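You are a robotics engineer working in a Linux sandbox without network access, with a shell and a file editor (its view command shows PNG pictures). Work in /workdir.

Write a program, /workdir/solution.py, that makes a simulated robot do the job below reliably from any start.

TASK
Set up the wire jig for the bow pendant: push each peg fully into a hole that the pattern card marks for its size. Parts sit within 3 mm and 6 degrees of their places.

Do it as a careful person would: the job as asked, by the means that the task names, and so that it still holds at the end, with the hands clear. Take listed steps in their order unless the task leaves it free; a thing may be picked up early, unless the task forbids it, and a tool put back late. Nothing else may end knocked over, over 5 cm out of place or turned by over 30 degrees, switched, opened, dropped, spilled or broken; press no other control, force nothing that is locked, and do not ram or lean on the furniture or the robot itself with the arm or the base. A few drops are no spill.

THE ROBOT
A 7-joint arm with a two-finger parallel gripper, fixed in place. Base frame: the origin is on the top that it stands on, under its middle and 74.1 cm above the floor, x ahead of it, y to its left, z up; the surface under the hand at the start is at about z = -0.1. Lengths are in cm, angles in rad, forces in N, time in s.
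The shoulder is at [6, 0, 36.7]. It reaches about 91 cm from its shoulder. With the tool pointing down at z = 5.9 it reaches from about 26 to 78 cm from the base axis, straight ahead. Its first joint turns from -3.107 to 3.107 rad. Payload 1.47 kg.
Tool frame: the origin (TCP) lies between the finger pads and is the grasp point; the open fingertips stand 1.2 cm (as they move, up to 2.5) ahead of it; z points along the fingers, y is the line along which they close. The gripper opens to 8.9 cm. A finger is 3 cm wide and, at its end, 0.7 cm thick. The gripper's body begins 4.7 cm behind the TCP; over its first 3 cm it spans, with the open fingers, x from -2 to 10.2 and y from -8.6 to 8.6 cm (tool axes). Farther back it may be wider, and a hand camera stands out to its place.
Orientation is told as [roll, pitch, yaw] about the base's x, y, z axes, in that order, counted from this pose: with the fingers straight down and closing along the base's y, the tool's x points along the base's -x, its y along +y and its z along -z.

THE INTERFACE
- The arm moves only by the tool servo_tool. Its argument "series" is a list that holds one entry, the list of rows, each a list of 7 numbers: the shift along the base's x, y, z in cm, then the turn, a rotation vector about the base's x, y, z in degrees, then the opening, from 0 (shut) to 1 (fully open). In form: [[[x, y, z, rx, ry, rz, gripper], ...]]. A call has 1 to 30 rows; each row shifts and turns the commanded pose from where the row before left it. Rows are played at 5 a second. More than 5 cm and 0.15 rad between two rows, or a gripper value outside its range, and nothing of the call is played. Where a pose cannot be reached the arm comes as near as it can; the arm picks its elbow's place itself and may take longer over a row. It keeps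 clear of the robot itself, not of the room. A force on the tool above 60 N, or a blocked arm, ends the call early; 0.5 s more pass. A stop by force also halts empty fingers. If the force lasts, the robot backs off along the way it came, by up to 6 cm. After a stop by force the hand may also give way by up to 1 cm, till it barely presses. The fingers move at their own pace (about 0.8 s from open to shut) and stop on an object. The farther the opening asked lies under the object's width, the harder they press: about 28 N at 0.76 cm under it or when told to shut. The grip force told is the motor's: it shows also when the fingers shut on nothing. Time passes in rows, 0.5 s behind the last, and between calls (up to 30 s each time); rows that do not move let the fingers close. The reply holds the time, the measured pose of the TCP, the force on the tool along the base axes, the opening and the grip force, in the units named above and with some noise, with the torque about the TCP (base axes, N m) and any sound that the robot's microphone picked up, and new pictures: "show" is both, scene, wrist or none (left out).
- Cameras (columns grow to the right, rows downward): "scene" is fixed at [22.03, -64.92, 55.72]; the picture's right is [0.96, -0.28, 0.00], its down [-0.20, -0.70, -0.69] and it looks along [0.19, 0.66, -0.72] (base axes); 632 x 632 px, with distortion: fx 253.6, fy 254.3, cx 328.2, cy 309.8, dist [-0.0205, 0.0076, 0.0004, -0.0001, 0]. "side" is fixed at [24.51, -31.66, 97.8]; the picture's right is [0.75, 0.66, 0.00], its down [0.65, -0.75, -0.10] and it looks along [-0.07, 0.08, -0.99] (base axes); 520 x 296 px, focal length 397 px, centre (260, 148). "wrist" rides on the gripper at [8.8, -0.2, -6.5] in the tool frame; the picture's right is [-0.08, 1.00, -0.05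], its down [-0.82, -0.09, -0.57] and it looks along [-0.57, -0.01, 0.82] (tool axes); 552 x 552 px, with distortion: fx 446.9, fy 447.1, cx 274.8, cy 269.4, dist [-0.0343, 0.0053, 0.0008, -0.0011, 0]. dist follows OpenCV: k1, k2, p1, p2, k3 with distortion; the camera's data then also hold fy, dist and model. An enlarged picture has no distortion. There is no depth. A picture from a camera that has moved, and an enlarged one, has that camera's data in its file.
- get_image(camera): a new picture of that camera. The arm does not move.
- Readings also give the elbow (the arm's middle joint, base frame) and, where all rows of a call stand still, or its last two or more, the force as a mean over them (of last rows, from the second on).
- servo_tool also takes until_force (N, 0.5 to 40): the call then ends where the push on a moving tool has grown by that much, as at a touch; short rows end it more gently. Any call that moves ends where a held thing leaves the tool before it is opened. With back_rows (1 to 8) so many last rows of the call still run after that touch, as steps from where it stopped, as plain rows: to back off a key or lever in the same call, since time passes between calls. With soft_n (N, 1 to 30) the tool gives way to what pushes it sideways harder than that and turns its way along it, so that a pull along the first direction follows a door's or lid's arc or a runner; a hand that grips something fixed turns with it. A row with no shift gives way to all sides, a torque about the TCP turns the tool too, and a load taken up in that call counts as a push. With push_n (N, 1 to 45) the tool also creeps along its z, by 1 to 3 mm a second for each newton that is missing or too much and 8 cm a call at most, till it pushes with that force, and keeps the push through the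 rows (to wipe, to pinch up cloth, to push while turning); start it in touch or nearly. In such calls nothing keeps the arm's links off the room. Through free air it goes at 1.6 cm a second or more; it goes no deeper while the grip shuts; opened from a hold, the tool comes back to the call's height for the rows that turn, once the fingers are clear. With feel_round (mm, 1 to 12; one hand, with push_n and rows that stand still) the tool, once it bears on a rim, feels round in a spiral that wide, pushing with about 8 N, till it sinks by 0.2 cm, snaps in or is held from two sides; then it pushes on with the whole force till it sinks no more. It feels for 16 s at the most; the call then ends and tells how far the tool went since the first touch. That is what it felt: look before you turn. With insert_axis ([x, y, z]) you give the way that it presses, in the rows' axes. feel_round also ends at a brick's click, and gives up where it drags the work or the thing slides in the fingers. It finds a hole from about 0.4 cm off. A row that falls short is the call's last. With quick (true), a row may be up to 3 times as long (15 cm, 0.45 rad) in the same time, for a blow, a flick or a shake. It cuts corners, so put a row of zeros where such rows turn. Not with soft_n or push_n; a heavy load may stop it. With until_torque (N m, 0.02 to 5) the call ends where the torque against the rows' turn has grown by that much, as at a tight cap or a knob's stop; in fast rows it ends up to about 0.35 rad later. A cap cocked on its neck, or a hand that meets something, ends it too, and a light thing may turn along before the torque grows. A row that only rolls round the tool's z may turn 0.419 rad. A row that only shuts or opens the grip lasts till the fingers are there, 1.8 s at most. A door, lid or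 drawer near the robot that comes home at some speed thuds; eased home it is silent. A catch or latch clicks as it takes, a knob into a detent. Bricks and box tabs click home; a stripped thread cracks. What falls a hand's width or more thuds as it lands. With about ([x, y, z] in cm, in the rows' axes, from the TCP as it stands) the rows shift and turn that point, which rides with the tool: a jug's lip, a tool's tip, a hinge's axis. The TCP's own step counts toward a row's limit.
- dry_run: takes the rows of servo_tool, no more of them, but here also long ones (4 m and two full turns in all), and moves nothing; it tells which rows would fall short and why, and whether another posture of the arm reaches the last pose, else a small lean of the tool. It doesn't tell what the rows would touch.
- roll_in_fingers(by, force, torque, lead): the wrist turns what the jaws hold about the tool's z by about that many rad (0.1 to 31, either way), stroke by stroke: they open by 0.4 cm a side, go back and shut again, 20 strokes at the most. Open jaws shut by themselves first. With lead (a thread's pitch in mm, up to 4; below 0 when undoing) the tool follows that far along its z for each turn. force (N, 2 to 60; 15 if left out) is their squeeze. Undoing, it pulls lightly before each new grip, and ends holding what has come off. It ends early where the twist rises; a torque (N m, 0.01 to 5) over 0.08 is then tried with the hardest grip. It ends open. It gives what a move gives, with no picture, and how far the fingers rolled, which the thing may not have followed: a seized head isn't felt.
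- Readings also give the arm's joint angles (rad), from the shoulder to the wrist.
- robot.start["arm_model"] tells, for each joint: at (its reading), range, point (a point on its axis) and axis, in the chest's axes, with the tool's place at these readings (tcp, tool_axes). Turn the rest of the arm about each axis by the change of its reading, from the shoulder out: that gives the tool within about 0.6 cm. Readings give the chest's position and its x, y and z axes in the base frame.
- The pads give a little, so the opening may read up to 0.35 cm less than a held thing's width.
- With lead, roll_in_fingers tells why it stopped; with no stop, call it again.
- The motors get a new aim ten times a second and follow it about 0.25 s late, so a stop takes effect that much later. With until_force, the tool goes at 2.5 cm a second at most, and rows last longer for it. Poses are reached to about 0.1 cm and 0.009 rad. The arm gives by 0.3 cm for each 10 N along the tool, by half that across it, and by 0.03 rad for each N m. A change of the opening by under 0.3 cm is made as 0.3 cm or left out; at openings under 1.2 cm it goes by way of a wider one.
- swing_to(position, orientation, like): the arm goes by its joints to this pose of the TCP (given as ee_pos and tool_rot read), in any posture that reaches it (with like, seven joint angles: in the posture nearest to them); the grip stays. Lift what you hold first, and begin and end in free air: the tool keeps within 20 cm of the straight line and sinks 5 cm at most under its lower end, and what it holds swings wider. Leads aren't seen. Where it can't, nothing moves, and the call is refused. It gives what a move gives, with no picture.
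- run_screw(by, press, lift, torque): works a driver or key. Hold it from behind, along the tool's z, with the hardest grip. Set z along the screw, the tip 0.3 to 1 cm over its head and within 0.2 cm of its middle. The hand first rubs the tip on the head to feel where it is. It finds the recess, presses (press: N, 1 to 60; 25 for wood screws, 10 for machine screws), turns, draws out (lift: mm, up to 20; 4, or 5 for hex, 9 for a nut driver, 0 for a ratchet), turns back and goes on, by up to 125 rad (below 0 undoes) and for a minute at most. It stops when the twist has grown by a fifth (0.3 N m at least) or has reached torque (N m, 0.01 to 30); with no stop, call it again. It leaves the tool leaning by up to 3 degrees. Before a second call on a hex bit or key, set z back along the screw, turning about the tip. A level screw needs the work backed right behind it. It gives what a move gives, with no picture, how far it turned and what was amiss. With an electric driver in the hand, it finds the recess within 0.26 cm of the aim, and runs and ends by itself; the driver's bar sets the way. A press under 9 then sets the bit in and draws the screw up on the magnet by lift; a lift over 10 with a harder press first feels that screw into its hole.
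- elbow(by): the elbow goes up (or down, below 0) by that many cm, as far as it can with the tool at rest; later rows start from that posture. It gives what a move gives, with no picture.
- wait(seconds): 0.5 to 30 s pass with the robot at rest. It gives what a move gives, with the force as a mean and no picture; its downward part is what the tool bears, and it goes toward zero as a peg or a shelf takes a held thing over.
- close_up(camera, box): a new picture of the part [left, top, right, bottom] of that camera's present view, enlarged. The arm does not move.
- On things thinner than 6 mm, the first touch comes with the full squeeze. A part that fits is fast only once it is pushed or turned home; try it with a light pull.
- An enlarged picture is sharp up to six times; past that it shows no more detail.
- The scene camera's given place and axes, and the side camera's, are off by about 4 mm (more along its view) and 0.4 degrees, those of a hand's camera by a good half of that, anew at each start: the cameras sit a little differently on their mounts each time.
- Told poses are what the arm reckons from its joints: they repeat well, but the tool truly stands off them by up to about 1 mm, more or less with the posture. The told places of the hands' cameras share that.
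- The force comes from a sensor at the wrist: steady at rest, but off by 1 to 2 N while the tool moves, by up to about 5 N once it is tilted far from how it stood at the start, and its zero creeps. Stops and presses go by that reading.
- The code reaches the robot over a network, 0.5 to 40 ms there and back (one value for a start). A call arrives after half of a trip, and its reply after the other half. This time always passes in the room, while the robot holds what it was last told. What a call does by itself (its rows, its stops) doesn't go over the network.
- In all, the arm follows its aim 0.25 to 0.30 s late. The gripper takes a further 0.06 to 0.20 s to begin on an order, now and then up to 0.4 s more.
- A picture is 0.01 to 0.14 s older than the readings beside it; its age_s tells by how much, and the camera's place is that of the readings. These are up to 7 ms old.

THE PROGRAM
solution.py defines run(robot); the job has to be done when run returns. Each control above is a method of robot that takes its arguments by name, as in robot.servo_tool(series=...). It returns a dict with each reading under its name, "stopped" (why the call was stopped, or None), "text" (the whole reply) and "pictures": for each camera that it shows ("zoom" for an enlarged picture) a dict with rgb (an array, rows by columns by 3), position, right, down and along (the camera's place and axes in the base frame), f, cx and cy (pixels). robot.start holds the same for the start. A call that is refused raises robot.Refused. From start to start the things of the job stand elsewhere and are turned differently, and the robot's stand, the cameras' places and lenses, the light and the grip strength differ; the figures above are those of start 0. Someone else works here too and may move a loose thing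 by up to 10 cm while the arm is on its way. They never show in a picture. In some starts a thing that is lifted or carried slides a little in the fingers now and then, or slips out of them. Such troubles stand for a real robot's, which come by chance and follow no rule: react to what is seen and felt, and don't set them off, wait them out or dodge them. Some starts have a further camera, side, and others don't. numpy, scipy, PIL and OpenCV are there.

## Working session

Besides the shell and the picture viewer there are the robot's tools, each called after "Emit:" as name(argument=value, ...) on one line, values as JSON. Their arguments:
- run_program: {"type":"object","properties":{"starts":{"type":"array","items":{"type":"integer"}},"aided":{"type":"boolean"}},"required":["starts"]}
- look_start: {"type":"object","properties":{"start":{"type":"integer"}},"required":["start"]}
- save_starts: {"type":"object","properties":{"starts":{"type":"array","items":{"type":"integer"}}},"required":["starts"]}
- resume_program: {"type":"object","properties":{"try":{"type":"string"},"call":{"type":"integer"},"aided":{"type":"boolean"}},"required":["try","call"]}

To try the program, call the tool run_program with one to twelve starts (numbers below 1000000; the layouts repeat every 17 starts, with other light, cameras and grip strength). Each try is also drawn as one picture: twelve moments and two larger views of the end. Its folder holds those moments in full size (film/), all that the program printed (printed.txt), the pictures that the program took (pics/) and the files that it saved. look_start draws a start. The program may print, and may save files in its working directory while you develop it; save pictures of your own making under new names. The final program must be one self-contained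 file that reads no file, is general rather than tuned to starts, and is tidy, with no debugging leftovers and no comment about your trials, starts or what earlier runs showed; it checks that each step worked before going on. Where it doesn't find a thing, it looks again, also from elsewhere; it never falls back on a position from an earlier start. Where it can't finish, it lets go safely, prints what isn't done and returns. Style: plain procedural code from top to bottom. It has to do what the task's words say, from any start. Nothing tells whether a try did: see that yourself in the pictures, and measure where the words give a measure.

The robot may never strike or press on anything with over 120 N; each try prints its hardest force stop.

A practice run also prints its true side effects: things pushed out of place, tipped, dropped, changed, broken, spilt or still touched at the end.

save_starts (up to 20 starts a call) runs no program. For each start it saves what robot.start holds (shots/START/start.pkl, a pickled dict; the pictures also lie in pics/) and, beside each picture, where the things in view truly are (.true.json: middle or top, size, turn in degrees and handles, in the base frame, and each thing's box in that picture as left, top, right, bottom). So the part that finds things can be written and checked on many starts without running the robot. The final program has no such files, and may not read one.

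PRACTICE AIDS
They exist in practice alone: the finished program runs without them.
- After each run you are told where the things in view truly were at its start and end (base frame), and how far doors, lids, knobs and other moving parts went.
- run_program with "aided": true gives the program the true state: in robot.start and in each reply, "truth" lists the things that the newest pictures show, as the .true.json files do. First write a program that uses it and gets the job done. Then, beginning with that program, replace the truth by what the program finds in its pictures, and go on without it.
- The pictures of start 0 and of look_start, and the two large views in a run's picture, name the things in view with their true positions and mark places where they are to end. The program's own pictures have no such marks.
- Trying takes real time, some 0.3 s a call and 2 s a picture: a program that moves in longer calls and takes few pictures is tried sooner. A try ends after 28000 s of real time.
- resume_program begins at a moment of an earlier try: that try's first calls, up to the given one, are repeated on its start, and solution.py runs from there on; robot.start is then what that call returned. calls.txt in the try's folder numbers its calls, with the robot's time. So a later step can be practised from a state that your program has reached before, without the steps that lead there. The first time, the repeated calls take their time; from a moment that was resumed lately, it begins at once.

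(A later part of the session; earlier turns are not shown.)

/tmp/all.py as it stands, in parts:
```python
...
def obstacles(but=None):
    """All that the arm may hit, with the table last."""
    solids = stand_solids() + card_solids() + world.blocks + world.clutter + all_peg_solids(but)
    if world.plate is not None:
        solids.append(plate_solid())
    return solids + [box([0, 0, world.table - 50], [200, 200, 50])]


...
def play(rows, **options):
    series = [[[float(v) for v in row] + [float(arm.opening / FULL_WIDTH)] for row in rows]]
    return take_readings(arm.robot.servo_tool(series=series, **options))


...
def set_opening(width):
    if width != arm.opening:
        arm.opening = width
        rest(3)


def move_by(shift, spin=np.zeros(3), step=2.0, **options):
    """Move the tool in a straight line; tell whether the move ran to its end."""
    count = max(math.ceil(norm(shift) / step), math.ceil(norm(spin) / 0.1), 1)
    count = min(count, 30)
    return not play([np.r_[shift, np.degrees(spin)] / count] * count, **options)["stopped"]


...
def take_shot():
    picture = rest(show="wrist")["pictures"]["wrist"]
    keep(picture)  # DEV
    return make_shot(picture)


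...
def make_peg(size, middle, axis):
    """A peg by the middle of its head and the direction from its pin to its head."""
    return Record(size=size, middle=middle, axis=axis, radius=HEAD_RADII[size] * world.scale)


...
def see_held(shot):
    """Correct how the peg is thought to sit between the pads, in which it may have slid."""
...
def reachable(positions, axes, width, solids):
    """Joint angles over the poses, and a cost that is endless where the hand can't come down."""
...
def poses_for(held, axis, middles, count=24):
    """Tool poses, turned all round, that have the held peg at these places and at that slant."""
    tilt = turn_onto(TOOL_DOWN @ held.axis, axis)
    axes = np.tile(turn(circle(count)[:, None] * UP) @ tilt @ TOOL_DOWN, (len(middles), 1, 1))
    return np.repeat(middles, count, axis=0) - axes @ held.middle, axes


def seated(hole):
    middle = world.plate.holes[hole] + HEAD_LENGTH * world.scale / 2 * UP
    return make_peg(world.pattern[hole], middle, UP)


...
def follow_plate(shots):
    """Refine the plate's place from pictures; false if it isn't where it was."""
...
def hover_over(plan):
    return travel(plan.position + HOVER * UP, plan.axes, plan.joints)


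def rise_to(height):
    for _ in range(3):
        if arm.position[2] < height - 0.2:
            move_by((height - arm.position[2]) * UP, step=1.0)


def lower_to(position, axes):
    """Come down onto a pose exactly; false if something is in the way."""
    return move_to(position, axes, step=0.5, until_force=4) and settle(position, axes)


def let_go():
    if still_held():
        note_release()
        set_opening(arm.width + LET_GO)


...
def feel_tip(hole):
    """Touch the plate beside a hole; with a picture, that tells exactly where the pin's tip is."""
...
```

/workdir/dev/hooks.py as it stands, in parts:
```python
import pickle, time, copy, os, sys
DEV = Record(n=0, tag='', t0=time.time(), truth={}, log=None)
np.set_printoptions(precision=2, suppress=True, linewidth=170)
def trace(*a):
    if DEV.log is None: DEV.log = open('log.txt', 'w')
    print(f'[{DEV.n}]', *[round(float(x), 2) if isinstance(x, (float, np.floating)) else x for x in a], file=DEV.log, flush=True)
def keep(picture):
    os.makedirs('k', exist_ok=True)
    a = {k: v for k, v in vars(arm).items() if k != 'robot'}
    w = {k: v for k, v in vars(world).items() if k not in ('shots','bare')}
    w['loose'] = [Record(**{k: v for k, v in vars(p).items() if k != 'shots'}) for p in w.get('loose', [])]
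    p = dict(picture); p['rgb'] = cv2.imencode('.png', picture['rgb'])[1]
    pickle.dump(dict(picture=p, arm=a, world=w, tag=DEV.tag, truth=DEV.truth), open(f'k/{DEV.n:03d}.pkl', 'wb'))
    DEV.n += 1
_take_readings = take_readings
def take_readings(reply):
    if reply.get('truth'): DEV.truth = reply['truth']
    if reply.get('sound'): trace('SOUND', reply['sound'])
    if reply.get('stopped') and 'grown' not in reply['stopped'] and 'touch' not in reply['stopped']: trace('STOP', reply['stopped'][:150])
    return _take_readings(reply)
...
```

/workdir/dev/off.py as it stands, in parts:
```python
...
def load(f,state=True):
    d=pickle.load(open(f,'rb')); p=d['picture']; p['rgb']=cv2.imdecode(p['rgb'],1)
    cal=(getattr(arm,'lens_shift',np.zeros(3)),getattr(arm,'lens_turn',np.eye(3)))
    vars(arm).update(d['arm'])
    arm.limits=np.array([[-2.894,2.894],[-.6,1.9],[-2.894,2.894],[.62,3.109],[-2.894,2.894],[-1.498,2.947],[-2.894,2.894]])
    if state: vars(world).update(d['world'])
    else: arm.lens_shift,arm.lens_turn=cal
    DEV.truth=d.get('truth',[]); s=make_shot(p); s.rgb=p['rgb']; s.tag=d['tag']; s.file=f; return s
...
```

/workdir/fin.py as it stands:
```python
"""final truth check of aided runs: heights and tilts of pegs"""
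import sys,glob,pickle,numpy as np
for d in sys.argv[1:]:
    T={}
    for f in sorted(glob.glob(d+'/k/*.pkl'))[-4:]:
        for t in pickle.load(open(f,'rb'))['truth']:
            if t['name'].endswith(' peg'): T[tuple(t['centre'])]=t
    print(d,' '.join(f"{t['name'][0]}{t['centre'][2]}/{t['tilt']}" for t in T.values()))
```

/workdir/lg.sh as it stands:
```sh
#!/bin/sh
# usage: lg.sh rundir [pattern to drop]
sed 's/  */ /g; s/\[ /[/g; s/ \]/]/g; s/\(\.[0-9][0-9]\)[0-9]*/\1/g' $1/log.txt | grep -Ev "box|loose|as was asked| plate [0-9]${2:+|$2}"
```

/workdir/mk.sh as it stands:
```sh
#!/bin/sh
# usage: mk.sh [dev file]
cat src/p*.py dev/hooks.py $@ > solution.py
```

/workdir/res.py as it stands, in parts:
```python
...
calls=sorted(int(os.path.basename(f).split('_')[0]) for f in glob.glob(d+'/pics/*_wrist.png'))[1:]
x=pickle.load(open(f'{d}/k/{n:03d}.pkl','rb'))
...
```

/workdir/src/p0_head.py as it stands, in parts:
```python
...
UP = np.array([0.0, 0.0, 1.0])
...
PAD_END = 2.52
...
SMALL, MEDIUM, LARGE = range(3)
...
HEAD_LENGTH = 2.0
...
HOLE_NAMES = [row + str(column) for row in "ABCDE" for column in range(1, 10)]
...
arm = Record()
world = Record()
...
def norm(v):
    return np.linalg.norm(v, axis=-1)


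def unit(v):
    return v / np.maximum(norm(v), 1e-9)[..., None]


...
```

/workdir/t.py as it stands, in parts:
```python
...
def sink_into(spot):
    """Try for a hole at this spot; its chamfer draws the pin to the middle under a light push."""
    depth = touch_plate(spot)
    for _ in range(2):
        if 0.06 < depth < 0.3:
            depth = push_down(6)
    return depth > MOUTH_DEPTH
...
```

```bash
cd /workdir && ./lg.sh runs/013_start5 "glimpse|\] down|held|way" | cut -c1-200 | head -130
```

```text
[7] calibrated 4 0.24 [0.17 0.15 0.07] [-0.03 -0.1 0.02] [48.58 30.47 0.89] 0.94
[7] felt True 0.9 0.89 [0.1 0. 0.]
[7] calibrated 4 0.23 [0.16 0.15 0.07] [-0.04 -0.1 0.02] [48.58 30.47 0.9] 0.94
[10] survey placed 0 0
[25] PICK 0 [63.72 15.97 -0.04] [-0.04 -1. -0.] cost 3.1 seat [-0.8 0. 2.8] [-0.56 -0. -0.83] [-0.18 0.94 0.16 1.62 1.09 1.01 -2.43]
[26] LOST 0.23 [63.57 14.04 7.2]
[29] PICK 1 [75.35 20.18 0.25] [1. 0.04 -0.] cost 5.44 seat [-0. -0. 2.2] [0.99 -0. 0.14] [0.3 1.13 -0.01 1.06 -0.04 0.81 0.28]
[30] no insertion False
[30] set down 118 [55.62 17.88 0.15] [0.5 -0.87 0.] 1.69 0.41
[33] PICK 1 [55.6 17.83 0.21] [0.5 -0.87 -0.] cost 2.65 seat [-0.6 -0. 2.6] [-0.56 0. -0.83] [-0.08 1.01 0.09 1.45 0.74 1.36 -2.52]
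[35] over A5 err [0. -0.11 0.1] tilt 0/1 [0.57 0.73 -0.3 1.8 0.83 1.13 0.55]
[35] push 3.5 0.1 [0.1 0.7 0.6]
[35] push 6 0.09 [0.2 0.8 0.7]
[35] push 6 0.12 [-0.2 0.6 0.6]
[35] push 3.5 -0.06 [-0.1 0. 0.8]
[36] ON PLATE -0.02 err [-0.04 -0.09 0.06] tilt 0/1
[36] push 3.5 0.11 [0.2 0.9 0.5]
[36] push 6 0.11 [0.1 0.8 0.9]
[36] push 6 0.13 [-0.3 1. 1.]
[36] push 3.5 0.07 [0.8 -0.3 -1.1]
[36] push 6 0.16 [0.9 -0.4 0.1]
[36] push 6 0.19 [0. -0.3 0.3]
[36] press A5 18 0.26 [-0.3 0.5 1.1]
[36] press A5 36 -0.0 [-0.8 0. 1.6]
[36] PICK 1 [36.64 34.55 0.44] [0. 0. -1.] cost 9.26 seat [0.8 -0. 2.] [0. 0. 1.] [0.86 0.46 0. 2.29 0. 0.4 0.86]
[37] no insertion False
[37] set down 119 [51.82 18.11 0.34] [0. -0. -1.] 1.71 0.4
[40] PICK 1 [51.83 18.03 0.37] [0. 0. -1.] cost 7.26 seat [-0.4 0. 2.8] [0.57 0. 0.82] [0.03 0.62 0.11 2.03 0.83 0.77 0.74]
[41] no insertion False
[41] set down 119 [59.25 9.58 0.15] [0.5 -0.86 0.] 1.93 0.46
[44] PICK 1 [59.21 9.52 0.15] [0.5 -0.87 0.] cost 2.7 seat [-0.6 -0. 2.7] [-0.56 0. -0.83] [-0.2 1.16 0.08 1.15 0.64 1.55 -2.5]
[46] over D3 err [-0.04 -0.02 0.08] tilt 0/1 [0.3 0.69 0.11 1.88 0.88 0.7 0.98]
[46] push 3.5 0.15 [1.4 2. 0.1]
[46] push 6 0.3 [1.5 2. 0.5]
[46] press D3 18 -0.12 [-0.7 -0.3 2.2]
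[46] press D3 36 -0.14 [-2.4 -2. 5.]
[46] PICK 2 [34.75 38.77 0.59] [1. 0.06 -0.] cost 3.89 seat [-0.4 0. 2.6] [-0.67 -0. -0.74] [0.62 0.96 0.06 1.45 0.49 1.44 -2.85]
[47] no insertion True
[47] set down 118 [86.24 51.53 1.18] [0. -0. 1.] inf inf
[47] set down 118 [86.24 51.53 1.18] [0. -0. 1.] inf inf
[47] set down 118 [86.24 51.53 1.18] [0. -0. 1.] inf inf
[50] PICK 2 [34.56 38.78 0.47] [1. 0.04 0.] cost 4.19 seat [-0.6 -0. 2.7] [-0.62 0. -0.79] [0.6 1.02 0.06 1.38 0.51 1.52 -2.84]
[52] over B8 err [-0. -0.03 0.07] tilt 0/2 [0.82 0.69 -0.49 1.97 1.03 1.17 0.44]
[52] push 3.5 0.17 [-1.1 0.4 0.4]
[52] push 6 0.18 [-0.8 0.3 0.5]
[52] push 6 0.18 [-0.6 0.3 0.3]
[52] press B8 18 -0.12 [-0.7 -0.5 1.2]
[52] press B8 36 -0.11 [-0.5 0.2 0.5]
[52] PICK 0 [33.01 29.79 1.34] [0. 0. 1.] cost 0.15 seat [-0.2 0. 2.1] [0. 0. -1.] [0.83 0.32 0. 2.49 0. 0.34 0.83]
[54] over D9 err [-0.12 -0.03 0.12] tilt 0/1 [0.79 0.46 -0.03 2.2 0.01 0.47 0.75]
[54] push 3.5 0.13 [-0.9 -0.6 0.6]
[54] push 6 0.13 [-0.8 -0.4 0.6]
[54] push 6 0.13 [-0.9 -0.6 0.7]
[54] push 3.5 -0.05 [-0.7 -0.6 0.5]
[55] ON PLATE -0.02 err [-0.08 -0.05 0.06] tilt 0/0
[55] push 3.5 0.18 [-0.3 -0.7 0.6]
[55] push 6 0.18 [-0.7 -0.5 0.8]
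[55] push 6 0.19 [-0.4 -0.4 0.3]
[55] press D9 18 0.46 [-0.1 -0.5 0.2]
[55] press D9 36 -0.91 [-1.4 -3.4 28.8]
[55] PRESS FAILED
[58] survey placed 3 3
[70] PICK 0 [40.58 32.83 1.58] [0.53 0.85 -0.] cost 5.14 seat [0. 0. 2.3] [1. -0. 0.] [0.76 0.46 0. 2.21 0. 0.47 -0.25]
[71] no insertion False
[71] set down 111 [47.65 18.52 -0.04] [0.5 -0.87 -0.] 1.86 0.59
[74] PICK 0 [47.66 18.46 0.02] [0.5 -0.87 0.] cost 3.09 seat [-0.8 0. 2.7] [-0.56 0. -0.83] [-0.06 0.81 0.09 1.84 0.81 1.22 -2.66]
[76] over A3 err [0.01 -0.04 0.09] tilt 0/1 [0.51 0.74 -0.28 1.79 0.93 1.04 0.67]
[76] push 3.5 0.17 [0.5 0.2 0.6]
[76] push 6 0.16 [0.5 0.4 1.]
[76] push 6 0.15 [1.1 0.4 0.8]
[76] push 3.5 -0.09 [0.2 -0.6 0.4]
[77] ON PLATE -0.05 err [-0.01 -0.1 0.06] tilt 0/4
[77] push 3.5 0.18 [0. -0.7 0.5]
[77] push 6 0.2 [0.9 -0.1 0.]
[77] push 6 0.2 [0.5 -0.3 0.6]
[77] press A3 18 0.46 [-0.1 -0.9 0.1]
[77] STOP stopped in row 23: the force on the tool passed its limit at 156 N (the readings are from after the stop); the commanded pose is now the measured one
[77] press A3 36 -0.87 [0.1 -1.2 0.5]
[77] PRESS FAILED
[80] survey placed 3 3
[104] PICK 0 [52.24 26.25 1.52] [0.92 0.38 -0.] cost 5.04 seat [0. 0. 2.1] [1. -0. 0.] [0.52 0.59 0. 1.99 0. 0.56 0.12]
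[105] no insertion False
[105] set down 149 [55.62 17.87 -0.04] [0.5 -0.87 0.] 1.75 0.49
[108] PICK 0 [55.58 17.77 0.03] [0.5 -0.87 -0.] cost 2.96 seat [-0.8 0. 2.7] [-0.56 -0. -0.83] [-0.08 1.01 0.09 1.46 0.74 1.36 -2.52]
[110] over A3 err [-0.02 -0.12 0.06] tilt 0/1 [0.2 0.71 0.09 1.82 0.69 0.9 0.8]
[110] push 3.5 0.1 [-0.6 -0.3 0.4]
[110] push 6 0.13 [-0.3 -0.1 0.1]
[110] push 6 0.17 [0.1 0.4 0.7]
[110] press A3 18 0.47 [-1.5 -0.5 1.9]
[110] press A3 36 -0.9 [-5.2 -2.5 29.1]
[110] PRESS FAILED
[113] survey placed 3 3
[125] PICK 0 [52.8 26.39 1.61] [0.86 0.51 -0.] cost 5.05 seat [0. 0. 2.3] [1. -0. 0.] [0.51 0.6 0. 1.96 0. 0.58 -0.02]
[126] no insertion False
[126] set down 129 [51.62 18.2 -0.04] [0.5 -0.87 -0.] 1.64 0.51
[129] PICK 0 [51.66 18.17 0.02] [0.5 -0.87 -0.] cost 3.15 seat [-0.8 0. 2.7] [-0.56 0. -0.83] [-0.07 0.9 0.09 1.66 0.77 1.29 -2.59]
[131] over A3 err [0. -0.04 0.01] tilt 0/1 [0.52 0.73 -0.29 1.8 0.94 1.04 0.67]
[131] push 3.5 0.13 [0.2 1.2 0.1]
[131] push 6 0.22 [-0.2 1. 0.8]
[131] push 6 0.23 [-0.6 0.6 0.7]
[131] press A3 18 0.47 [-0.6 0.1 0.6]
[131] press A3 36 -0.94 [-4.6 -3.2 28.2]
[131] PRESS FAILED
[134] SEATED? 2 [0.4] 1.97
[134] survey placed 3 3
[146] PICK 0 [52.2 25.99 1.6] [0.83 0.55 -0.] cost 5.05 seat [0. 0. 2.2] [1. -0. 0.] [0.51 0.58 0. 1.99 0. 0.56 -0.08]
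[147] no insertion False
[147] set down 125 [55.62 17.89 -0.04] [0.5 -0.87 0.] 1.63 0.48
[150] PICK 0 [55.6 17.88 0.02] [0.5 -0.87 -0.] cost 3.12 seat [-0.8 0. 2.7] [-0.56 0. -0.83] [-0.08 1.01 0.09 1.45 0.74 1.36 -2.52]
[152] over A3 err [-0.03 -0.05 0.08] tilt 0/2 [0.21 0.71 0.08 1.82 0.68 0.89 0.81]
[152] push 3.5 0.12 [-0.1 -0.4 -0.2]
[152] push 6 0.11 [0. -0.1 0.2]
[152] push 6 0.11 [-0.2 -0.2 1.2]
[152] push 3.5 -0.07 [-0.1 -0.8 -0.1]
[153] ON PLATE 0.01 err [-0.03 -0.11 0.06] tilt 0/2
[153] push 3.5 0.21 [0.1 -0.6 -0.3]
[153] push 6 0.22 [0.2 -0.2 0.]
[153] push 6 0.22 [0.1 0.2 0.2]
[153] press A3 18 0.52 [-0.7 -0.9 0.7]
[153] STOP stopped in row 27: the force on the tool passed its limit at 382 N (the readings are from after the stop); the commanded pose is now the measured one
[153] press A3 36 -1.94 [-0.2 -1.9 2.5]
[153] PRESS FAILED
[156] survey placed 3 3
[171] END guard 1193.72
```

```bash
cd /workdir && cat src/p2_cam.py; ls runs/013_start5; head -c 1500 runs/013_start5/calls.txt
```

```text
# ---------------------------------------------------------------- the hand camera

def eye_of(shot):
    """A picture's camera place and axes, with the mount's measured error taken out."""
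    return shot.position + shot.axes @ arm.lens_shift, shot.axes @ arm.lens_turn


def project(shot, points):
    eye, axes = eye_of(shot)
    local = (points - eye) @ axes
    depth = np.maximum(local[..., 2], 0.3)
    x, y = local[..., 0] / depth, local[..., 1] / depth
    k1, k2, p1, p2 = shot.dist[:4]
    r2 = np.minimum(x * x + y * y, 1.6)
    bulge = 1 + k1 * r2 + k2 * r2 * r2
    bent = np.stack([x * bulge + 2 * p1 * x * y + p2 * (r2 + 2 * x * x),
                     y * bulge + 2 * p2 * x * y + p1 * (r2 + 2 * y * y)], -1)
    return bent * shot.focal + shot.centre


def sample(image, pixels):
    """The image's values at the pixels; nought outside it."""
    flat = np.clip(pixels, -9, 9999).reshape(-1, 2).astype(np.float32)
    padded = np.pad(flat, ((0, 256 - len(flat) % 256), (0, 0))).reshape(-1, 256, 2)
    values = cv2.remap(image, padded, None, cv2.INTER_LINEAR)
    return values.reshape(-1, *image.shape[2:])[:len(flat)].reshape(
        pixels.shape[:-1] + image.shape[2:])


def in_view(shot, pixels):
    return sample(shot.clear, pixels) > 0.99


def blur(image, sigma):
    return cv2.GaussianBlur(image, (0, 0), sigma)


def paint(image, shot, points, value, margin=0):
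    """Fill the outline that the points have in the picture."""
    pixels = np.clip(project(shot, points), -2e4, 2e4)
    hull = cv2.convexHull(np.round(pixels).astype(np.int32))
    cv2.fillConvexPoly(image, hull, value)
    if margin:
        cv2.polylines(image, [hull], True, value, 2 * margin)


def edge_field(colour):
    """For each pixel the doubled angle of its edge, as a vector that is longest on the edge."""
    dx, dy = (cv2.Scharr(colour, -1, *order, scale=1 / 32) for order in ((1, 0), (0, 1)))
    field = np.dstack([(dy * dy - dx * dx).sum(2), -2 * (dx * dy).sum(2)])
    power = (dx * dx + dy * dy).sum(2) + 1e-9
    ridge = power / cv2.dilate(power, np.ones((3, 3), np.uint8))
    return field * ((0.6 + 0.4 * ridge) / (power + 4 * np.median(power) + 1e-4))[..., None]


def make_shot(picture):
    shot = Record(position=np.array(picture["position"]),
                  axes=np.array([picture["right"], picture["down"], picture["along"]]).T,
                  focal=np.array([picture["f"], picture.get("fy", picture["f"])]),
                  centre=np.array([picture["cx"], picture["cy"]]),
                  dist=picture.get("dist", np.zeros(5)))
    shot.tool_axes = shot.axes @ arm.lens_axes.T
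    shot.tool = shot.position - shot.tool_axes @ arm.lens
    shot.colour = np.log(blur(picture["rgb"].astype(np.float32), 0.7) + 12)
    shot.grey = shot.colour.mean(2)
    shot.edges = edge_field(shot.colour)
    shot.wide_edges = 1.4 * blur(shot.edges, 1.3)
    shot.clear = np.ones(shot.grey.shape, np.float32)
    parts = [corners(part) for part in finger_boxes(arm.width)]
    link = np.array([[x, arm.width / 2 + y, parts[0][:, 2].max() + z] for x in (-1.3, 1.3)
                     for y, z in ((0.3, -3.1), (1.3, -3.1), (3.0, -6.5), (0.3, -6.5))])
    for points in parts + [link, link * [1, -1, 1]]:
        paint(shot.clear, shot, shot.tool + points @ shot.tool_axes.T, 0, 5)
    shot.usual = np.median(shot.colour[shot.clear > 0][::50], axis=0)
    return shot


def take_shot():
    picture = rest(show="wrist")["pictures"]["wrist"]
    keep(picture)  # DEV
    return make_shot(picture)


def look_at(target, distance, along=-UP, unlike=()):
    """Take a picture of the target from about that distance and way, unlike the given ones."""
    yaws, tilts, rolls, stretches = lattice(
        circle(20), (-0.8, -0.5, -0.25, 0, 0.2, 0.4), (0, -0.4, 0.4), (1, 1.2, 1.5)).T
    axes = Rotation.from_euler("ZYX", np.column_stack([yaws, tilts, rolls])).as_matrix() @ TOOL_DOWN
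    sight = axes @ arm.lens_axes @ unit(np.array([0, -0.12, 1]))
    eyes = target - distance * stretches[:, None] * sight
    positions = eyes - axes @ arm.lens
    joints, fits = inverse(positions, axes)
    fits[fits] = (gaps_at(joints[fits], FULL_WIDTH, obstacles())[1] > (3.5, 1.5)).all(1)
    if world.card is not None:
        fits &= ~hidden(target + UP, eyes, stand_solids()[:1] + card_solids()[:1])
    cost = (6 * norm(sight - unit(along)) + 5 * stretches + 0.8 * ((rolls != 0) | (tilts < -0.5))
            + np.abs(joints - arm.joints) @ [0.2, 0.2, 0.2, 0.2, 0.4, 0.2, 0.15])
    for shot in unlike:
        cost += 20 * np.maximum(0.45 - norm(sight - unit(target - shot.position)), 0)
    for index in [i for i in np.argsort(cost) if fits[i]][:6]:
        if travel(positions[index], axes[index], joints[index]):
            if arm.held is None:
                set_opening(FULL_WIDTH)
            return take_shot()
    return None


def look_around():
    """Pictures all round the hand, from above everything that stands on the table."""
    outward = arm.position - arm.pivots[0]
    facing = math.atan2(outward[1], outward[0])
    if arm.joints[1] > 0.1:
        swing(np.array([facing - arm.joints[2], 0, arm.joints[2], 1.95, 0, 1.25, arm.joints[6]]))
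    for angle in (facing, facing - math.copysign(0.6, facing)):
        side = math.copysign(1, arm.joints[6])
        for roll in (2.8, 2.1, 1.4, -2.8, -2.1, -1.4, -0.7, 0.0, 0.7):
            if swing(np.array([angle, -0.42, 0, 2.35, 0, 1.21, side * roll])):
                yield take_shot()
calls.txt
film
film.png
k
log.txt
pics
printed.txt
solution.py
1 1.6 s swing_to
2 3.1 s swing_to
3 3.8 s servo_tool
4 10.8 s swing_to
5 11.6 s servo_tool
6 13.0 s swing_to
7 13.8 s servo_tool
8 15.3 s swing_to
9 16.1 s servo_tool
10 22.2 s swing_to
11 22.9 s servo_tool
12 25.6 s swing_to
13 26.4 s servo_tool
14 29.0 s swing_to
15 29.7 s servo_tool
16 32.0 s servo_tool
17 33.0 s swing_to
18 35.7 s servo_tool
19 40.0 s servo_tool
20 41.3 s servo_tool
21 43.3 s swing_to
22 45.2 s servo_tool
23 45.9 s servo_tool
24 47.5 s swing_to
25 48.2 s servo_tool
26 52.8 s swing_to
27 53.6 s servo_tool
28 55.1 s swing_to
29 55.8 s servo_tool
30 57.9 s swing_to
31 59.4 s servo_tool
32 61.7 s swing_to
33 63.2 s servo_tool
34 64.8 s swing_to
35 65.5 s servo_tool
36 67.5 s swing_to
37 69.0 s servo_tool
38 70.9 s swing_to
39 72.5 s servo_tool
40 74.3 s swing_to
41 75.0 s servo_tool
42 76.8 s swing_to
43 77.6 s servo_tool
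44 79.9 s swing_to
45 80.6 s servo_tool
46 82.6 s swing_to
47 83.3 s servo_tool
48 85.5 s swing_to
49 86.2 s servo_tool
50 87.6 s swing_to
51 88.4 s servo_tool
52 110.8 s swing_to
53 111.5 s servo_tool
54 114.0 s swing_to
55 114.8 s servo_tool
56 118.8 s swing_to
57 119.6 s servo_tool
58 124.5 s servo_tool
59 125.4 s swing_to
60 127.5 s swing_to
61 128.3 s servo_tool
62 130.1 s servo_tool
63 130.9 s servo_tool
64 131.6 s servo_tool
65 132.3 s servo_tool
66 133.1 s servo_tool
67 135.4 s servo_tool
68 136.9 s servo_tool
69 138.3 s servo_tool
70 139.0 s servo_tool
71 140.9 s swing_to
72 142.9 s servo_tool
73 143.6 s servo_tool
74 149.6 s swing_
```

```bash
cd /workdir && for s in 0 1 2; do echo "== $s"; ./lg.sh runs/013_start$s | grep -E "press|STOP|PRESS|LOST|SOUND" | cut -c1-110 | awk '{printf "%s | ", $0} END {print ""}' | sed 's/press //g'; done; python3 fin.py runs/013*
```

```text
== 0
[30] B8 18 -0.04 [-0.8 0.3 2.2] | [30] B8 36 -0.09 [-1.5 0.8 2.7] | [30] STOP stopped in row 3: the held thing left the tool; the commanded pose is now the measured one | [31] STOP the held thing left the tool; the commanded pose is now the measured one | [31] LOST 0.4 [22.67 -1.31 10.81] | [39] STOP the held thing left the tool; the commanded pose is now the measured one | [39] LOST 0.4 [27.67 -17.09 12.24] | [49] A3 18 0.47 [-0.5 0.2 0.2] | [49] A3 36 0.34 [0.5 0.1 2.4] | [49] A3 40 0.31 [-1. 0.7 5.] | [49] A3 40 0.26 [-1.7 0.4 3.7] | [49] STOP stopped in row 3: the held thing left the tool; the commanded pose is now the measured one | [49] PRESS FAILED | [65] STOP stopped in row 4: the held thing left the tool; the commanded pose is now the measured one | [65] LOST 0.43 [34.17 -9.41 9.86] | [83] A3 18 0.4 [-0.4 -0.4 1.4] | [83] A3 36 0.35 [-2.2 -0.3 4.7] | [83] A3 40 0.35 [-0.2 -1.6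 3.] | [83] A3 40 0.3 [0.7 -1.2 5.4] | [83] PRESS FAILED | [104] D7 18 -0.09 [-1. 0. 3.4] | [104] D7 36 -0.11 [-1.5 0.3 3.] | [104] STOP stopped in row 3: the held thing left the tool; the commanded pose is now the measured one | [110] B2 18 -0.1 [-1.3 0. 1.8] | [110] B2 36 -0.12 [-0.8 1.7 3.6] | [113] D1 18 -0.06 [-1.2 0.2 1.8] | [113] D1 36 -0.09 [-1.7 1.5 4.5] | [115] D3 18 -0.09 [-0.8 -0.6 0.3] | [115] D3 36 -0.09 [-1.1 0.2 3.9] | [117] D9 18 -0.06 [-0.5 -0.3 1.8] | [117] D9 36 -0.11 [0. 0.5 2.2] | [120] A7 18 0.53 [-0.1 0. 0.8] | [120] A7 36 -0.83 [0.4 -0.2 1.1] | [120] PRESS FAILED | [135] A3 18 0.3 [-0.6 0.2 0.] | [135] A3 36 0.23 [-0.4 0.4 1.7] | [135] A3 40 0.2 [-1.7 -1.5 3.2] | [135] A3 40 0.16 [-0.9 0.4 3.4] | [135] PRESS FAILED | [151] STOP stopped in row 3: the held thing left the tool; the commanded pose is now the measured one | [151] LOST 0.32 [35.16 -18.84 9.4] | [155] STOP the held thing left the tool; the commanded pose is now the measured one | [155] LOST 0.32 [41.36 -26.51 13.46] | [164] E4 18 -0.05 [-1.5 1.1 2.4] | [164] E4 36 -0.06 [-0.8 1.6 1.7] | [166] A5 18 -0.02 [-1.9 0.3 2.3] | [166] A5 36 -0.11 [-1.5 0.9 2.2] | [168] C5 18 -0.09 [-1.3 -0.1 0.8] | [168] C5 36 -0.09 [-1.6 0.4 3.6] | [168] STOP stopped in row 3: the held thing left the tool; the commanded pose is now the measured one | 
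== 1
[30] D3 18 0.0 [-0.1 0.2 1.5] | [30] D3 36 -0.06 [-2. -0.2 3.9] | [43] D9 18 -0.04 [0.3 -0.1 0.2] | [43] D9 36 -0.02 [-0.9 -0.5 2.] | [45] A7 18 -0.04 [0.1 -0.4 0.9] | [45] A7 36 -0.06 [-0.7 -0.3 2.7] | [47] D7 18 -0.01 [-0.4 -0.5 1.5] | [47] D7 36 -0.05 [-0.6 -0.5 3.1] | [49] A5 18 -0.01 [-0.2 -0.4 1.3] | [49] A5 36 -0.04 [-1.4 -1.4 3.6] | [51] D1 18 -0.05 [-1.8 -0.5 3.5] | [51] D1 36 -0.05 [-0.1 -0.9 2.2] | [53] C5 18 -0.03 [0.6 -0.3 1.] | [53] C5 36 -0.05 [0.2 -0.2 0.6] | [55] B8 18 -0.04 [0.3 0. 0.7] | [55] B8 36 -0.04 [0.2 -0.5 0.1] | [57] A3 18 -0.06 [0.1 -0.3 0.5] | [57] A3 36 -0.06 [-0.6 -0.7 1.9] | [59] E6 18 -0.07 [-0.9 -0.6 2.2] | [59] E6 36 -0.07 [-1.6 -0.3 3.3] | [61] E4 18 -0.01 [0.2 0.1 0.8] | [61] E4 36 -0.04 [-0.4 -0.3 2.] | [63] B2 18 -0.04 [-0.1 -0.7 0.8] | [63] B2 36 -0.04 [-0.1 -0.4 0.] | 
== 2
[25] D9 18 -0.07 [0. -0.2 0.1] | [25] D9 36 -0.06 [0.4 0.5 1.6] | [31] D3 18 0.47 [0.8 0.6 0.9] | [31] D3 36 -0.09 [-1.5 -1. 4.1] | [37] C5 18 0.45 [0.5 0.3 1.1] | [37] C5 36 0.36 [-0.3 0. 2.4] | [37] C5 40 0.32 [-2.6 0.9 5.7] | [37] C5 40 0.31 [-0.5 0.1 2.3] | [37] STOP stopped in row 2: the held thing left the tool; the commanded pose is now the measured one | [37] PRESS FAILED | [54] C5 18 0.4 [-0.2 0.2 -0.1] | [54] C5 36 0.37 [-0.3 0.9 3.1] | [54] C5 40 0.3 [-1.3 2.5 6.2] | [54] C5 40 0.22 [-1.2 1.8 6.4] | [54] PRESS FAILED | [71] C5 18 0.53 [-0.5 0.1 -0.2] | [71] C5 36 0.41 [-0.6 -0.5 2.5] | [71] C5 40 0.38 [-0.9 0.9 4.5] | [71] C5 40 0.36 [-1.6 0.2 3.2] | [71] STOP stopped in row 3: the held thing left the tool; the commanded pose is now the measured one | [71] PRESS FAILED | [92] A5 18 0.25 [-1.3 1.1 4.7] | [92] A5 36 -0.09 [0.9 0.6 1.8] | [101] B8 18 0.19 [-0.3 0. 1.4] | [101] B8 36 -0.04 [-1.5 0.5 2.7] | [107] E6 18 -0.04 [-0.5 0.8 2.] | [107] E6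 36 -0.11 [-0.2 0.5 2.4] | [109] A7 18 -0.05 [-0.3 0.4 1.5] | [109] A7 36 -0.09 [-0.6 0.5 2.7] | [111] STOP stopped in row 17: the force on the tool passed its limit at 60 N (the readings are from after the  | [111] A3 18 -0.06 [0.4 0.4 0.2] | [111] A3 36 -0.07 [0.3 0.3 0.6] | [113] E4 18 -0.05 [0.4 0.4 3.8] | [113] E4 36 -0.09 [-0.1 0.8 4.2] | [115] C5 18 -0.03 [-0.3 0.1 1.] | [115] C5 36 -0.09 [-1.3 0.6 4.2] | [117] B2 18 0.48 [-0.1 0.7 2.1] | [117] STOP stopped in row 15: the force on the tool passed its limit at 60 N (the readings are from after the  | [117] B2 36 -0.06 [-0.7 -0.3 1.4] | [119] D1 18 -0.07 [0.6 1. 4.8] | [119] D1 36 -0.06 [-0.1 0.4 2.7] | [121] D7 18 0.46 [0.5 -0.4 0.5] | [121] D7 36 0.35 [0. 1.3 4.1] | [121] D7 40 0.3 [-0.1 -1.1 2.7] | [121] D7 40 0.27 [1.5 1.1 4.2] | [121] PRESS FAILED | [136] E6 18 -0.06 [-0.4 -0.3 1.7] | [136] E6 36 -0.09 [-0.5 0.8 3.] | [138] D7 18 0.34 [-0.3 -0.6 1.5] | [138] D7 36 0.27 [1. -0.1 1.4] | [138] D7 40 0.12 [0.1 0.3 0.2] | [138] D7 40 -0.02 [-1.7 0.1 4.4] | 
runs/013_start0 s2.0/0 m2.0/0 s2.0/0 l2.0/0 s2.3/5 m2.0/0 m2.0/0 s1.3/0 l2.0/0 s2.1/90 m7.0/0 s2.0/0 m2.0/0 s7.0/0 s2.2/7 s5.1/3
runs/013_start1 s1.5/0 m1.5/0 s1.5/0 l1.5/0 s1.5/0 m1.5/0 m1.5/0 s1.5/0 l1.5/0 s1.5/0 m1.5/0 s1.5/0
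runs/013_start2 s2.0/0 m2.0/0 s2.0/3 l2.0/0 s2.0/1 m2.0/0 m2.0/2 s2.0/0 l2.0/0 s2.0/0 m2.0/0 s2.0/0
runs/013_start5 s0.7/0 m1.4/0 s1.6/0 l1.4/0 s2.2/180 m0.7/0 m1.5/1 s0.7/0 l0.7/0 s0.0/90 m0.7/0 s0.7/0
```

```bash
cd /workdir && cat dev/off.py; cat res.py; cat dev/b1.py; ls dev; tail -20 runs/013_start5/printed.txt | cut -c1-300
```

```text
import sys,glob,os,pickle,time,json
sys.path.insert(0,'/workdir')
from mont import mont
src=''.join(open(f).read() for f in sorted(glob.glob('/workdir/src/p*.py')))
open('/tmp/all.py','w').write(src)
exec(compile(src,'/tmp/all.py','exec'),globals())
np.set_printoptions(precision=2, suppress=True, linewidth=170)
DEV=Record(v=False,tag='')
def trace(*a):
    if DEV.v: print(*a)
def keep(p): pass
def load(f,state=True):
    d=pickle.load(open(f,'rb')); p=d['picture']; p['rgb']=cv2.imdecode(p['rgb'],1)
    cal=(getattr(arm,'lens_shift',np.zeros(3)),getattr(arm,'lens_turn',np.eye(3)))
    vars(arm).update(d['arm'])
    arm.limits=np.array([[-2.894,2.894],[-.6,1.9],[-2.894,2.894],[.62,3.109],[-2.894,2.894],[-1.498,2.947],[-2.894,2.894]])
    if state: vars(world).update(d['world'])
    else: arm.lens_shift,arm.lens_turn=cal
    DEV.truth=d.get('truth',[]); s=make_shot(p); s.rgb=p['rgb']; s.tag=d['tag']; s.file=f; return s
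def blank():
    world.card = world.plate = None; world.blocks=[]; world.clutter=[]; world.loose=[]; world.placed={}; world.table=-0.4; world.scale=0.97
    arm.lens_shift,arm.lens_turn=np.zeros(3),np.eye(3)
def bgr(s): return s.rgb[:,:,::-1].copy()
def dots(im,px,col,r=1,k=1):
    for p in px.reshape(-1,2):
        if np.abs(p).max()<5000: cv2.circle(im,(int(round((p[0]+.5)*k-.5)),int(round((p[1]+.5)*k-.5))),r,col,-1)
def scene(d):
    blank(); T=pickle.load(open(d+'/truth.pkl','rb')); tp=[t for t in T if 'plate' in t['name']][0]; tc=[t for t in T if 'card' in t['name']][0]
    fs=sorted(glob.glob(d+'/k/*.pkl'))
    if not os.path.exists(d+'/cal.pkl'):
        S=[load(f,False) for f in fs]; C=[s for s in S if s.tag=='cal']; world.plate=find_plate(C[0])
        calibrate([s for s in S if s.tag!='card'],np.mean([tp['foot_top_z'][1],tp['foot_top_z'][0]+1.6*tp['size'][0]/23.1,tp['centre'][2]+0.8*tp['size'][0]/23.1]))
        y=math.radians(tc['yaw']); world.card=grid_record([*(np.array(tc['centre'])+yawed(y)@[0,-1.7,0.92]),y,3.4],CARD_SLOPE)
        pickle.dump((vars(world),arm.lens_shift,arm.lens_turn),open(d+'/cal.pkl','wb'))
    w,arm.lens_shift,arm.lens_turn=pickle.load(open(d+'/cal.pkl','rb')); vars(world).update(w)
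    return [load(f,False) for f in fs],T
def crop(s,peg,R=40,k=3,draw=True,at=None):
    c=project(s,peg.middle if at is None else at); M=np.array([[k,0,k*(R-c[0])],[0,k,k*(R-c[1])]])
    im=cv2.warpAffine(bgr(s),M,(2*R*k,2*R*k),flags=cv2.INTER_CUBIC); im=(255*(im/255.)**0.7).astype(np.uint8)
    if draw:
        for path in peg_outlines(peg,peg.middle[None],peg.axis[None],eye_of(s)[0]):
            for p in project(s,path[0])*k+M[:,2]: cv2.circle(im,(int(round(p[0])),int(round(p[1]))),1,(0,0,255),-1)
    return im
def label(im,t): cv2.putText(im,t,(3,14),0,0.45,(0,255,0),1); return im
def true_near(peg):
    T = [t for t in DEV.truth if t['name'].endswith(' peg')]
    if not T: return ''
    c = peg.middle - 0.45 * world.scale * peg.axis
    t = min(T, key=lambda t: norm(c - t['centre']))
    return f"err {c - t['centre']} tilt {math.degrees(math.acos(np.clip(peg.axis[2], -1, 1))):.0f}/{t['tilt']}"
def trace(*a):
    if DEV.v: print(*[round(float(x), 2) if isinstance(x, (float, np.floating)) else x for x in a])
"""usage: res.py rundir picture_index body.py  -> solution.py for resume_program"""
import sys,pickle,base64,glob,os,zlib
d,n,body=sys.argv[1],int(sys.argv[2]),sys.argv[3]
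calls=sorted(int(os.path.basename(f).split('_')[0]) for f in glob.glob(d+'/pics/*_wrist.png'))[1:]
x=pickle.load(open(f'{d}/k/{n:03d}.pkl','rb'))
blob=base64.b64encode(zlib.compress(pickle.dumps((x['arm'],x['world'])))).decode()
open('/tmp/res_tail.py','w').write(f'''
import base64,zlib
def run(robot):
    a,w=pickle.loads(zlib.decompress(base64.b64decode("{blob}")))
    vars(arm).update(a); vars(world).update(w); world.shots=[]; arm.robot=robot
    for p in world.loose: p.shots=[]
    take_readings(robot.start)
    body()
'''+open(body).read())
os.system('./mk.sh /tmp/res_tail.py'); print('call',calls[n],x['tag'])
def body():
    h=HOLE_NAMES.index('E6'); s=take_shot(); see_held(s); follow_plate([s])
    touch_plate(world.plate.holes[h]); push_down(6)
    z=arm.position[2]
    let_go(); world.placed.add(h); rise_to(z+5); take_shot(); trace(true_near(seated(h)))
    press_home(h); take_shot(); trace(true_near(seated(h)))
    z=seated(h).middle[2]+world.scale+PAD_END
    move_by(-4*UP)
    for f in (38,40,40):
        move_by(-3*UP,step=0.1,until_force=f); trace(f,arm.position[2]-z,arm.force); take_shot(); trace(true_near(seated(h)))
b1.py
base.py
closetest.py
collect.py
e1.py
e2.py
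e3.py
e4.py
geo.py
heldtest.py
hooks.py
off.py
pegtest.py
plantest.py
surveytest.py
    move_pegs()
    ~~~~~~~~~^^
  File "solution.py", line 1724, in move_pegs
    look_closely(world.last_spot)
    ~~~~~~~~~~~~^^^^^^^^^^^^^^^^^
  File "solution.py", line 1455, in look_closely
    pegs = find_pegs(views_round(spot, 22, 3), spot, (11, 11))
                     ~~~~~~~~~~~^^^^^^^^^^^^^
  File "solution.py", line 1358, in views_round
    shots += filter(None, [look_at(spot, distance, 0.4 * way - UP, unlike=shots)])
                           ~~~~~~~^^^^^^^^^^^^^^^^^^^^^^^^^^^^^^^^^^^^^^^^^^^^^^
  File "solution.py", line 520, in look_at
    return take_shot()
  File "solution.py", line 496, in take_shot
    keep(picture)  # DEV
    ~~~~^^^^^^^^^
  File "solution.py", line 1796, in keep
    if DEV.n > 170: trace('END guard', time.time() - DEV.t0); raise SystemError('picture guard')
                                                              ^^^^^^^^^^^^^^^^^^^^^^^^^^^^^^^^^^
SystemError: picture guard
```

```bash
cd /workdir && cat > dev/b2.py <<'EOF'
def tr(h):
    take_shot()
    T=[t for t in DEV.truth if t['name'].endswith(' peg')]
    t=min(T,key=lambda t:norm(world.plate.holes[h]-t['centre']))
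    trace('truth',np.array(t['centre'])-world.plate.holes[h],{k:v for k,v in t.items() if k in('tilt','yaw','size','foot_top_z')})
def to_press(hole):
    set_opening(0.3)
    under_tips = make_peg(SMALL, (PAD_END + HEAD_LENGTH * world.scale / 2) * UP, -UP)
    positions, axes = poses_for(under_tips, UP, [seated(hole).middle])
    joints, costs = reachable(positions, axes, arm.width, obstacles())
    best = np.argmin(costs + 0.3 * norm(joints - arm.joints))
    plan = Record(position=positions[best], axes=axes[best], joints=joints[best])
    hover_over(plan); return plan
def body():
    h=HOLE_NAMES.index('A3'); s=take_shot(); see_held(s); follow_plate([s])
    ok=sink_into(world.plate.holes[h])
    if not ok:
        feel_tip(h); ok=sink_into(world.plate.holes[h])
    tr(h)
    z=arm.position[2]
    let_go(); tr(h); world.placed.add(h); rise_to(z+5); tr(h)
    plan=to_press(h); tr(h); trace(plan.axes)
    lower_to(plan.position + 1.2 * UP, plan.axes)
    move_by(-1*UP,step=0.07,until_force=2)
    for i in range(7):
        r=play([[0,0,-0.08,0,0,0]]+[np.zeros(6)]*3)
        trace(i,arm.position-plan.position,arm.force,r['torque'])
    trace(r['text']); tr(h)
    for i in range(8):
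        f=arm.force*[1,1,0]
        r=play([np.r_[0.04*unit(f),0,0,0]]+[np.zeros(6)]*3)
        trace('lat',i,arm.position-plan.position,arm.force,r['torque'])
    tr(h)
EOF
export OMP_NUM_THREADS=1 OPENBLAS_NUM_THREADS=1; python3 res.py runs/013_start5 75 dev/b2.py
```

```text
call 492 hole
```

Emit:
resume_program(try="013_start5", call=492, aided=true)

```text
start 5: the program crashed; ended at 856 s after 4 calls; force stops 0; side effects: the hand isn't clear of jg plate; picture: runs/014_start5/film.png
truly, at the start (base frame, cm): wire jig plate middle [48.6, 30.5, 0.1], turned 176.0 degrees; small peg middle [20.4, 26.5, 0.7], turned 115.0 degrees; medium peg middle [36.7, 34.6, 0.7], turned 130.0 degrees; small peg middle [24.6, 33.8, 1.6], turned -37.0 degrees; large peg middle [34.3, 38.8, 0.4], turned -87.0 degrees; small peg middle [33.1, 29.8, 0.7], turned -53.0 degrees; medium peg middle [27.9, 39.9, 0.7], turned -52.0 degrees; medium peg middle [75.0, 20.2, 0.1], turned -87.0 degrees; small peg middle [62.0, 23.6, 0.7], turned -129.0 degrees; large peg middle [74.4, 24.2, 0.7], turned 40.0 degrees; small peg middle [63.8, 16.4, -0.1], turned 177.0 degrees; medium peg middle [62.9, 39.4, 0.7], turned 95.0 degrees; small peg middle [63.2, 27.6, 0.7], turned -125.0 degrees; left peg block middle [26.6, 29.8, 0.2], turned -3.0 degrees
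truly, at the end (base frame, cm): wire jig plate middle [48.6, 30.5, 0.1], turned 176.0 degrees; small peg middle [20.4, 26.5, 0.7], turned 115.0 degrees; medium peg middle [52.8, 32.3, 1.4], turned 24.0 degrees; small peg middle [24.6, 33.8, 1.6], turned -37.0 degrees; large peg middle [42.4, 28.9, 1.4], turned 45.0 degrees; small peg middle [52.7, 25.2, 1.4], turned 123.0 degrees; medium peg middle [27.9, 39.9, 0.7], turned -52.0 degrees; medium peg middle [48.3, 26.5, 1.5], turned -34.0 degrees; small peg middle [62.0, 23.6, 0.7], turned -129.0 degrees; large peg middle [74.4, 24.2, 0.7], turned 40.0 degrees; small peg middle [63.8, 15.9, 0.0], turned 178.0 degrees; medium peg middle [62.9, 39.4, 0.7], turned 95.0 degrees; right peg block middle [68.6, 27.9, 0.2], turned -3.0 degrees; left peg block middle [26.6, 29.8, 0.2], turned -3.0 degrees; pattern card middle [47.1, 53.5, 12.7], turned 1.0 degrees; brooch back middle [11.0, 34.0, 2.7], turned 31.0 degrees
Traceback (most recent call last):
  File "solution.py", line 1804, in run
    body()
    ~~~~^^
  File "solution.py", line 1822, in body
    feel_tip(h); ok=sink_into(world.plate.holes[h])
    ~~~~~~~~^^^
  File "solution.py", line 1574, in feel_tip
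    touch_plate(world.plate.holes[hole] + shifts[np.argmax(room)])
    ~~~~~~~~~~~^^^^^^^^^^^^^^^^^^^^^^^^^^^^^^^^^^^^^^^^^^^^^^^^^^^
  File "solution.py", line 1553, in touch_plate
    axes = turn_onto(arm.axes @ arm.held.axis, UP) @ arm.axes
                                ^^^^^^^^^^^^^
AttributeError: 'NoneType' object has no attribute 'axis'
```

```bash
cd /workdir && cat runs/014_start5/log.txt; cat runs/014_start5/calls.txt | tail -6; sed -n 488,505p runs/013_start5/calls.txt; ls runs/014_start5/k
```

```text
[1]   held 0.08 [-0.07  0.    0.    0.  ] 0.31 [-0.8   0.08  0.65 -0.41]
[1]   plate 14 17 0.05 [ 0.04 -0.1   0.  ]
[1] LOST 0.32 [53.75 24.1   4.85]
491 837.2 s servo_tool
492 839.2 s swing_to
493 841.5 s servo_tool
494 854.2 s servo_tool
495 855.0 s servo_tool
496 855.7 s servo_tool
488 830.5 s swing_to
489 831.2 s servo_tool
490 832.6 s swing_to
491 833.4 s servo_tool
492 835.3 s swing_to
493 836.9 s servo_tool
494 839.4 s swing_to
495 840.9 s servo_tool
496 842.5 s swing_to
497 843.2 s servo_tool
498 845.5 s swing_to
499 846.3 s servo_tool
500 848.4 s swing_to
501 849.2 s servo_tool
502 851.3 s swing_to
503 852.0 s servo_tool
504 853.5 s swing_to
505 854.2 s servo_tool
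000.pkl
```

```bash
cd /workdir && ls runs/013_start5/pics | grep -c png; ls runs/013_start5/pics | grep png | tr '\n' ' ' | sed 's/_wrist.png//g'; ls runs/013_start5/k | wc -l
```

```text
174
000_scene.png 000_side.png 000 003 006 008 010 014 016 019 029 032 035 037 040 042 045 047 050 053 055 058 060 063 065 068 070 073 078 092 095 097 101 121 123 125 129 158 168 201 217 219 222 225 248 250 252 255 263 286 303 305 307 313 340 362 369 383 406 409 411 413 415 417 419 421 423 425 427 429 431 434 436 439 458 460 462 465 492 509 531 533 535 537 539 541 543 545 547 549 551 553 555 557 559 562 564 566 568 571 573 575 580 582 584 586 588 592 606 608 610 613 625 645 649 651 653 655 657 659 661 663 665 667 669 671 673 675 679 692 694 696 701 726 748 750 753 755 757 759 761 763 765 767 769 771 773 775 777 780 798 800 802 807 818 828 852 854 856 858 860 862 864 866 868 870 873 875 877 879 881 883 885 887 171
```

```bash
cd /workdir && grep -a REFUSED runs/013_start5/log.txt | cut -c1-140 | awk '{print $1}' | tr '\n' ' '; python3 - <<'EOF'
import re
s=open('res.py').read()
s=s.replace("os.system('./mk.sh /tmp/res_tail.py'); print('call',calls[n],x['tag'])",
"ref=sum(int(l[1:l.index(']')])<=n for l in open(d+'/log.txt') if 'REFUSED' in l)\nos.system('./mk.sh /tmp/res_tail.py'); print('call',calls[n]-ref,x['tag'])")
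open('res.py','w').write(s)
EOF
python3 res.py runs/013_start5 75 dev/b2.py; sed -n 470,490p runs/013_start5/calls.txt | tr '\n' ';'; grep -a REFUSED runs/013_start5/log.txt | head -3
```

```text
[34] [51] [75] [130] call 489 hole
470 796.1 s swing_to;471 798.3 s servo_tool;472 803.1 s servo_tool;473 808.1 s servo_tool;474 809.8 s servo_tool;475 811.7 s swing_to;476 813.6 s servo_tool;477 814.3 s servo_tool;478 816.3 s swing_to;479 817.0 s servo_tool;480 821.6 s swing_to;481 822.3 s servo_tool;482 823.8 s swing_to;483 824.5 s servo_tool;484 825.9 s swing_to;485 826.6 s servo_tool;486 828.0 s swing_to;487 828.9 s servo_tool;488 830.5 s swing_to;489 831.2 s servo_tool;490 832.6 s swing_to;[34] REFUSED it found no way there; nothing moved [0.26 0.7  0.07 1.82 0.58 1.   0.69] [-0.09  0.84  0.14  1.65  0.7   1.25 -2.49]
[51] REFUSED it found no way there; nothing moved [0.31 0.62 0.08 2.   0.71 0.95 0.62] [ 0.55  0.89  0.12  1.48  0.43  1.46 -2.81]
[75] REFUSED it found no way there; nothing moved [0.2  0.71 0.09 1.82 0.68 0.9  0.81] [-0.06  0.73  0.15  1.86  0.74  1.17 -2.54]
```

```bash
cd /workdir && cat runs/013_start5/pics/492_wrist.json | head -c 700; echo; sed -n 425,477p runs/013_start5/calls.txt | sed 's/ s / /; s/servo_tool/sv/; s/swing_to/SW/' | tr '\n' ';'; python3 -c "
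import pickle; d=pickle.load(open('runs/013_start5/k/075.pkl','rb')); print(d['picture'].keys()); print(d['truth'][:2])"
```

```text
{"position": [59.15, 14.73, 9.0], "right": [-0.8661, -0.4992, -0.0237], "down": [-0.1939, 0.2919, 0.9366], "along": [-0.4607, 0.8158, -0.3497], "f": 386.7, "cx": 292.6, "cy": 262.4, "fy": 386.9, "dist": [-0.0063, -0.0202, -0.001, -0.0003, 0], "model": "radial", "age_s": 0.087}
425 744.9 sv;426 745.8 sv;427 746.7 sv;428 747.7 sv;429 748.6 sv;430 749.5 sv;431 750.5 sv;432 751.4 sv;433 752.4 sv;434 753.4 sv;435 754.3 sv;436 755.3 sv;437 756.2 sv;438 757.1 sv;439 758.1 sv;440 758.8 sv;441 761.1 sv;442 761.8 sv;443 762.6 sv;444 763.3 sv;445 764.0 sv;446 766.8 sv;447 768.5 sv;448 770.2 sv;449 771.1 sv;450 772.0 sv;451 772.8 sv;452 773.5 sv;453 774.2 sv;454 775.0 sv;455 777.1 sv;456 777.9 sv;457 778.8 sv;458 779.7 sv;459 780.5 sv;460 781.2 sv;461 781.9 sv;462 782.7 sv;463 785.9 sv;464 787.5 sv;465 789.2 sv;466 790.5 sv;467 792.1 sv;468 793.6 sv;469 794.9 SW;470 796.1 SW;471 798.3 sv;472 803.1 sv;473 808.1 sv;474 809.8 sv;475 811.7 SW;476 813.6 sv;477 814.3 sv;dict_keys(['position', 'right', 'down', 'along', 'f', 'cx', 'cy', 'fy', 'dist', 'model', 'age_s', 'rgb'])
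[{'name': 'wire jig plate', 'centre': [48.6, 30.5, 0.1], 'size': [21.4, 13.4, 1.5], 'yaw': 176.0, 'tilt': 0, 'foot_top_z': [-0.6, 0.9]}, {'name': 'small peg', 'centre': [20.4, 26.5, 0.7], 'size': [1.1, 1.1, 2.7], 'yaw': 115.0, 'tilt': 0, 'foot_top_z': [-0.6, 2.1]}]
```

```bash
cd /workdir && python3 - <<'EOF'
s=open('dev/hooks.py').read()
s=s.replace("DEV = Record(n=0,","DEV = Record(calls=-1, n=0,").replace("tag=DEV.tag,","tag=DEV.tag, call=DEV.calls,").replace("def take_readings(reply):\n","def take_readings(reply):\n    DEV.calls += 1\n")
open('dev/hooks.py','w').write(s)
s=open('res.py').read()
s=s.replace("print('call',calls[n]-ref,x['tag'])","print('call',x.get('call'),x['tag'])")
open('res.py','w').write(s)
EOF
python3 res.py runs/013_start5 75 dev/b2.py
```

```text
call None hole
```

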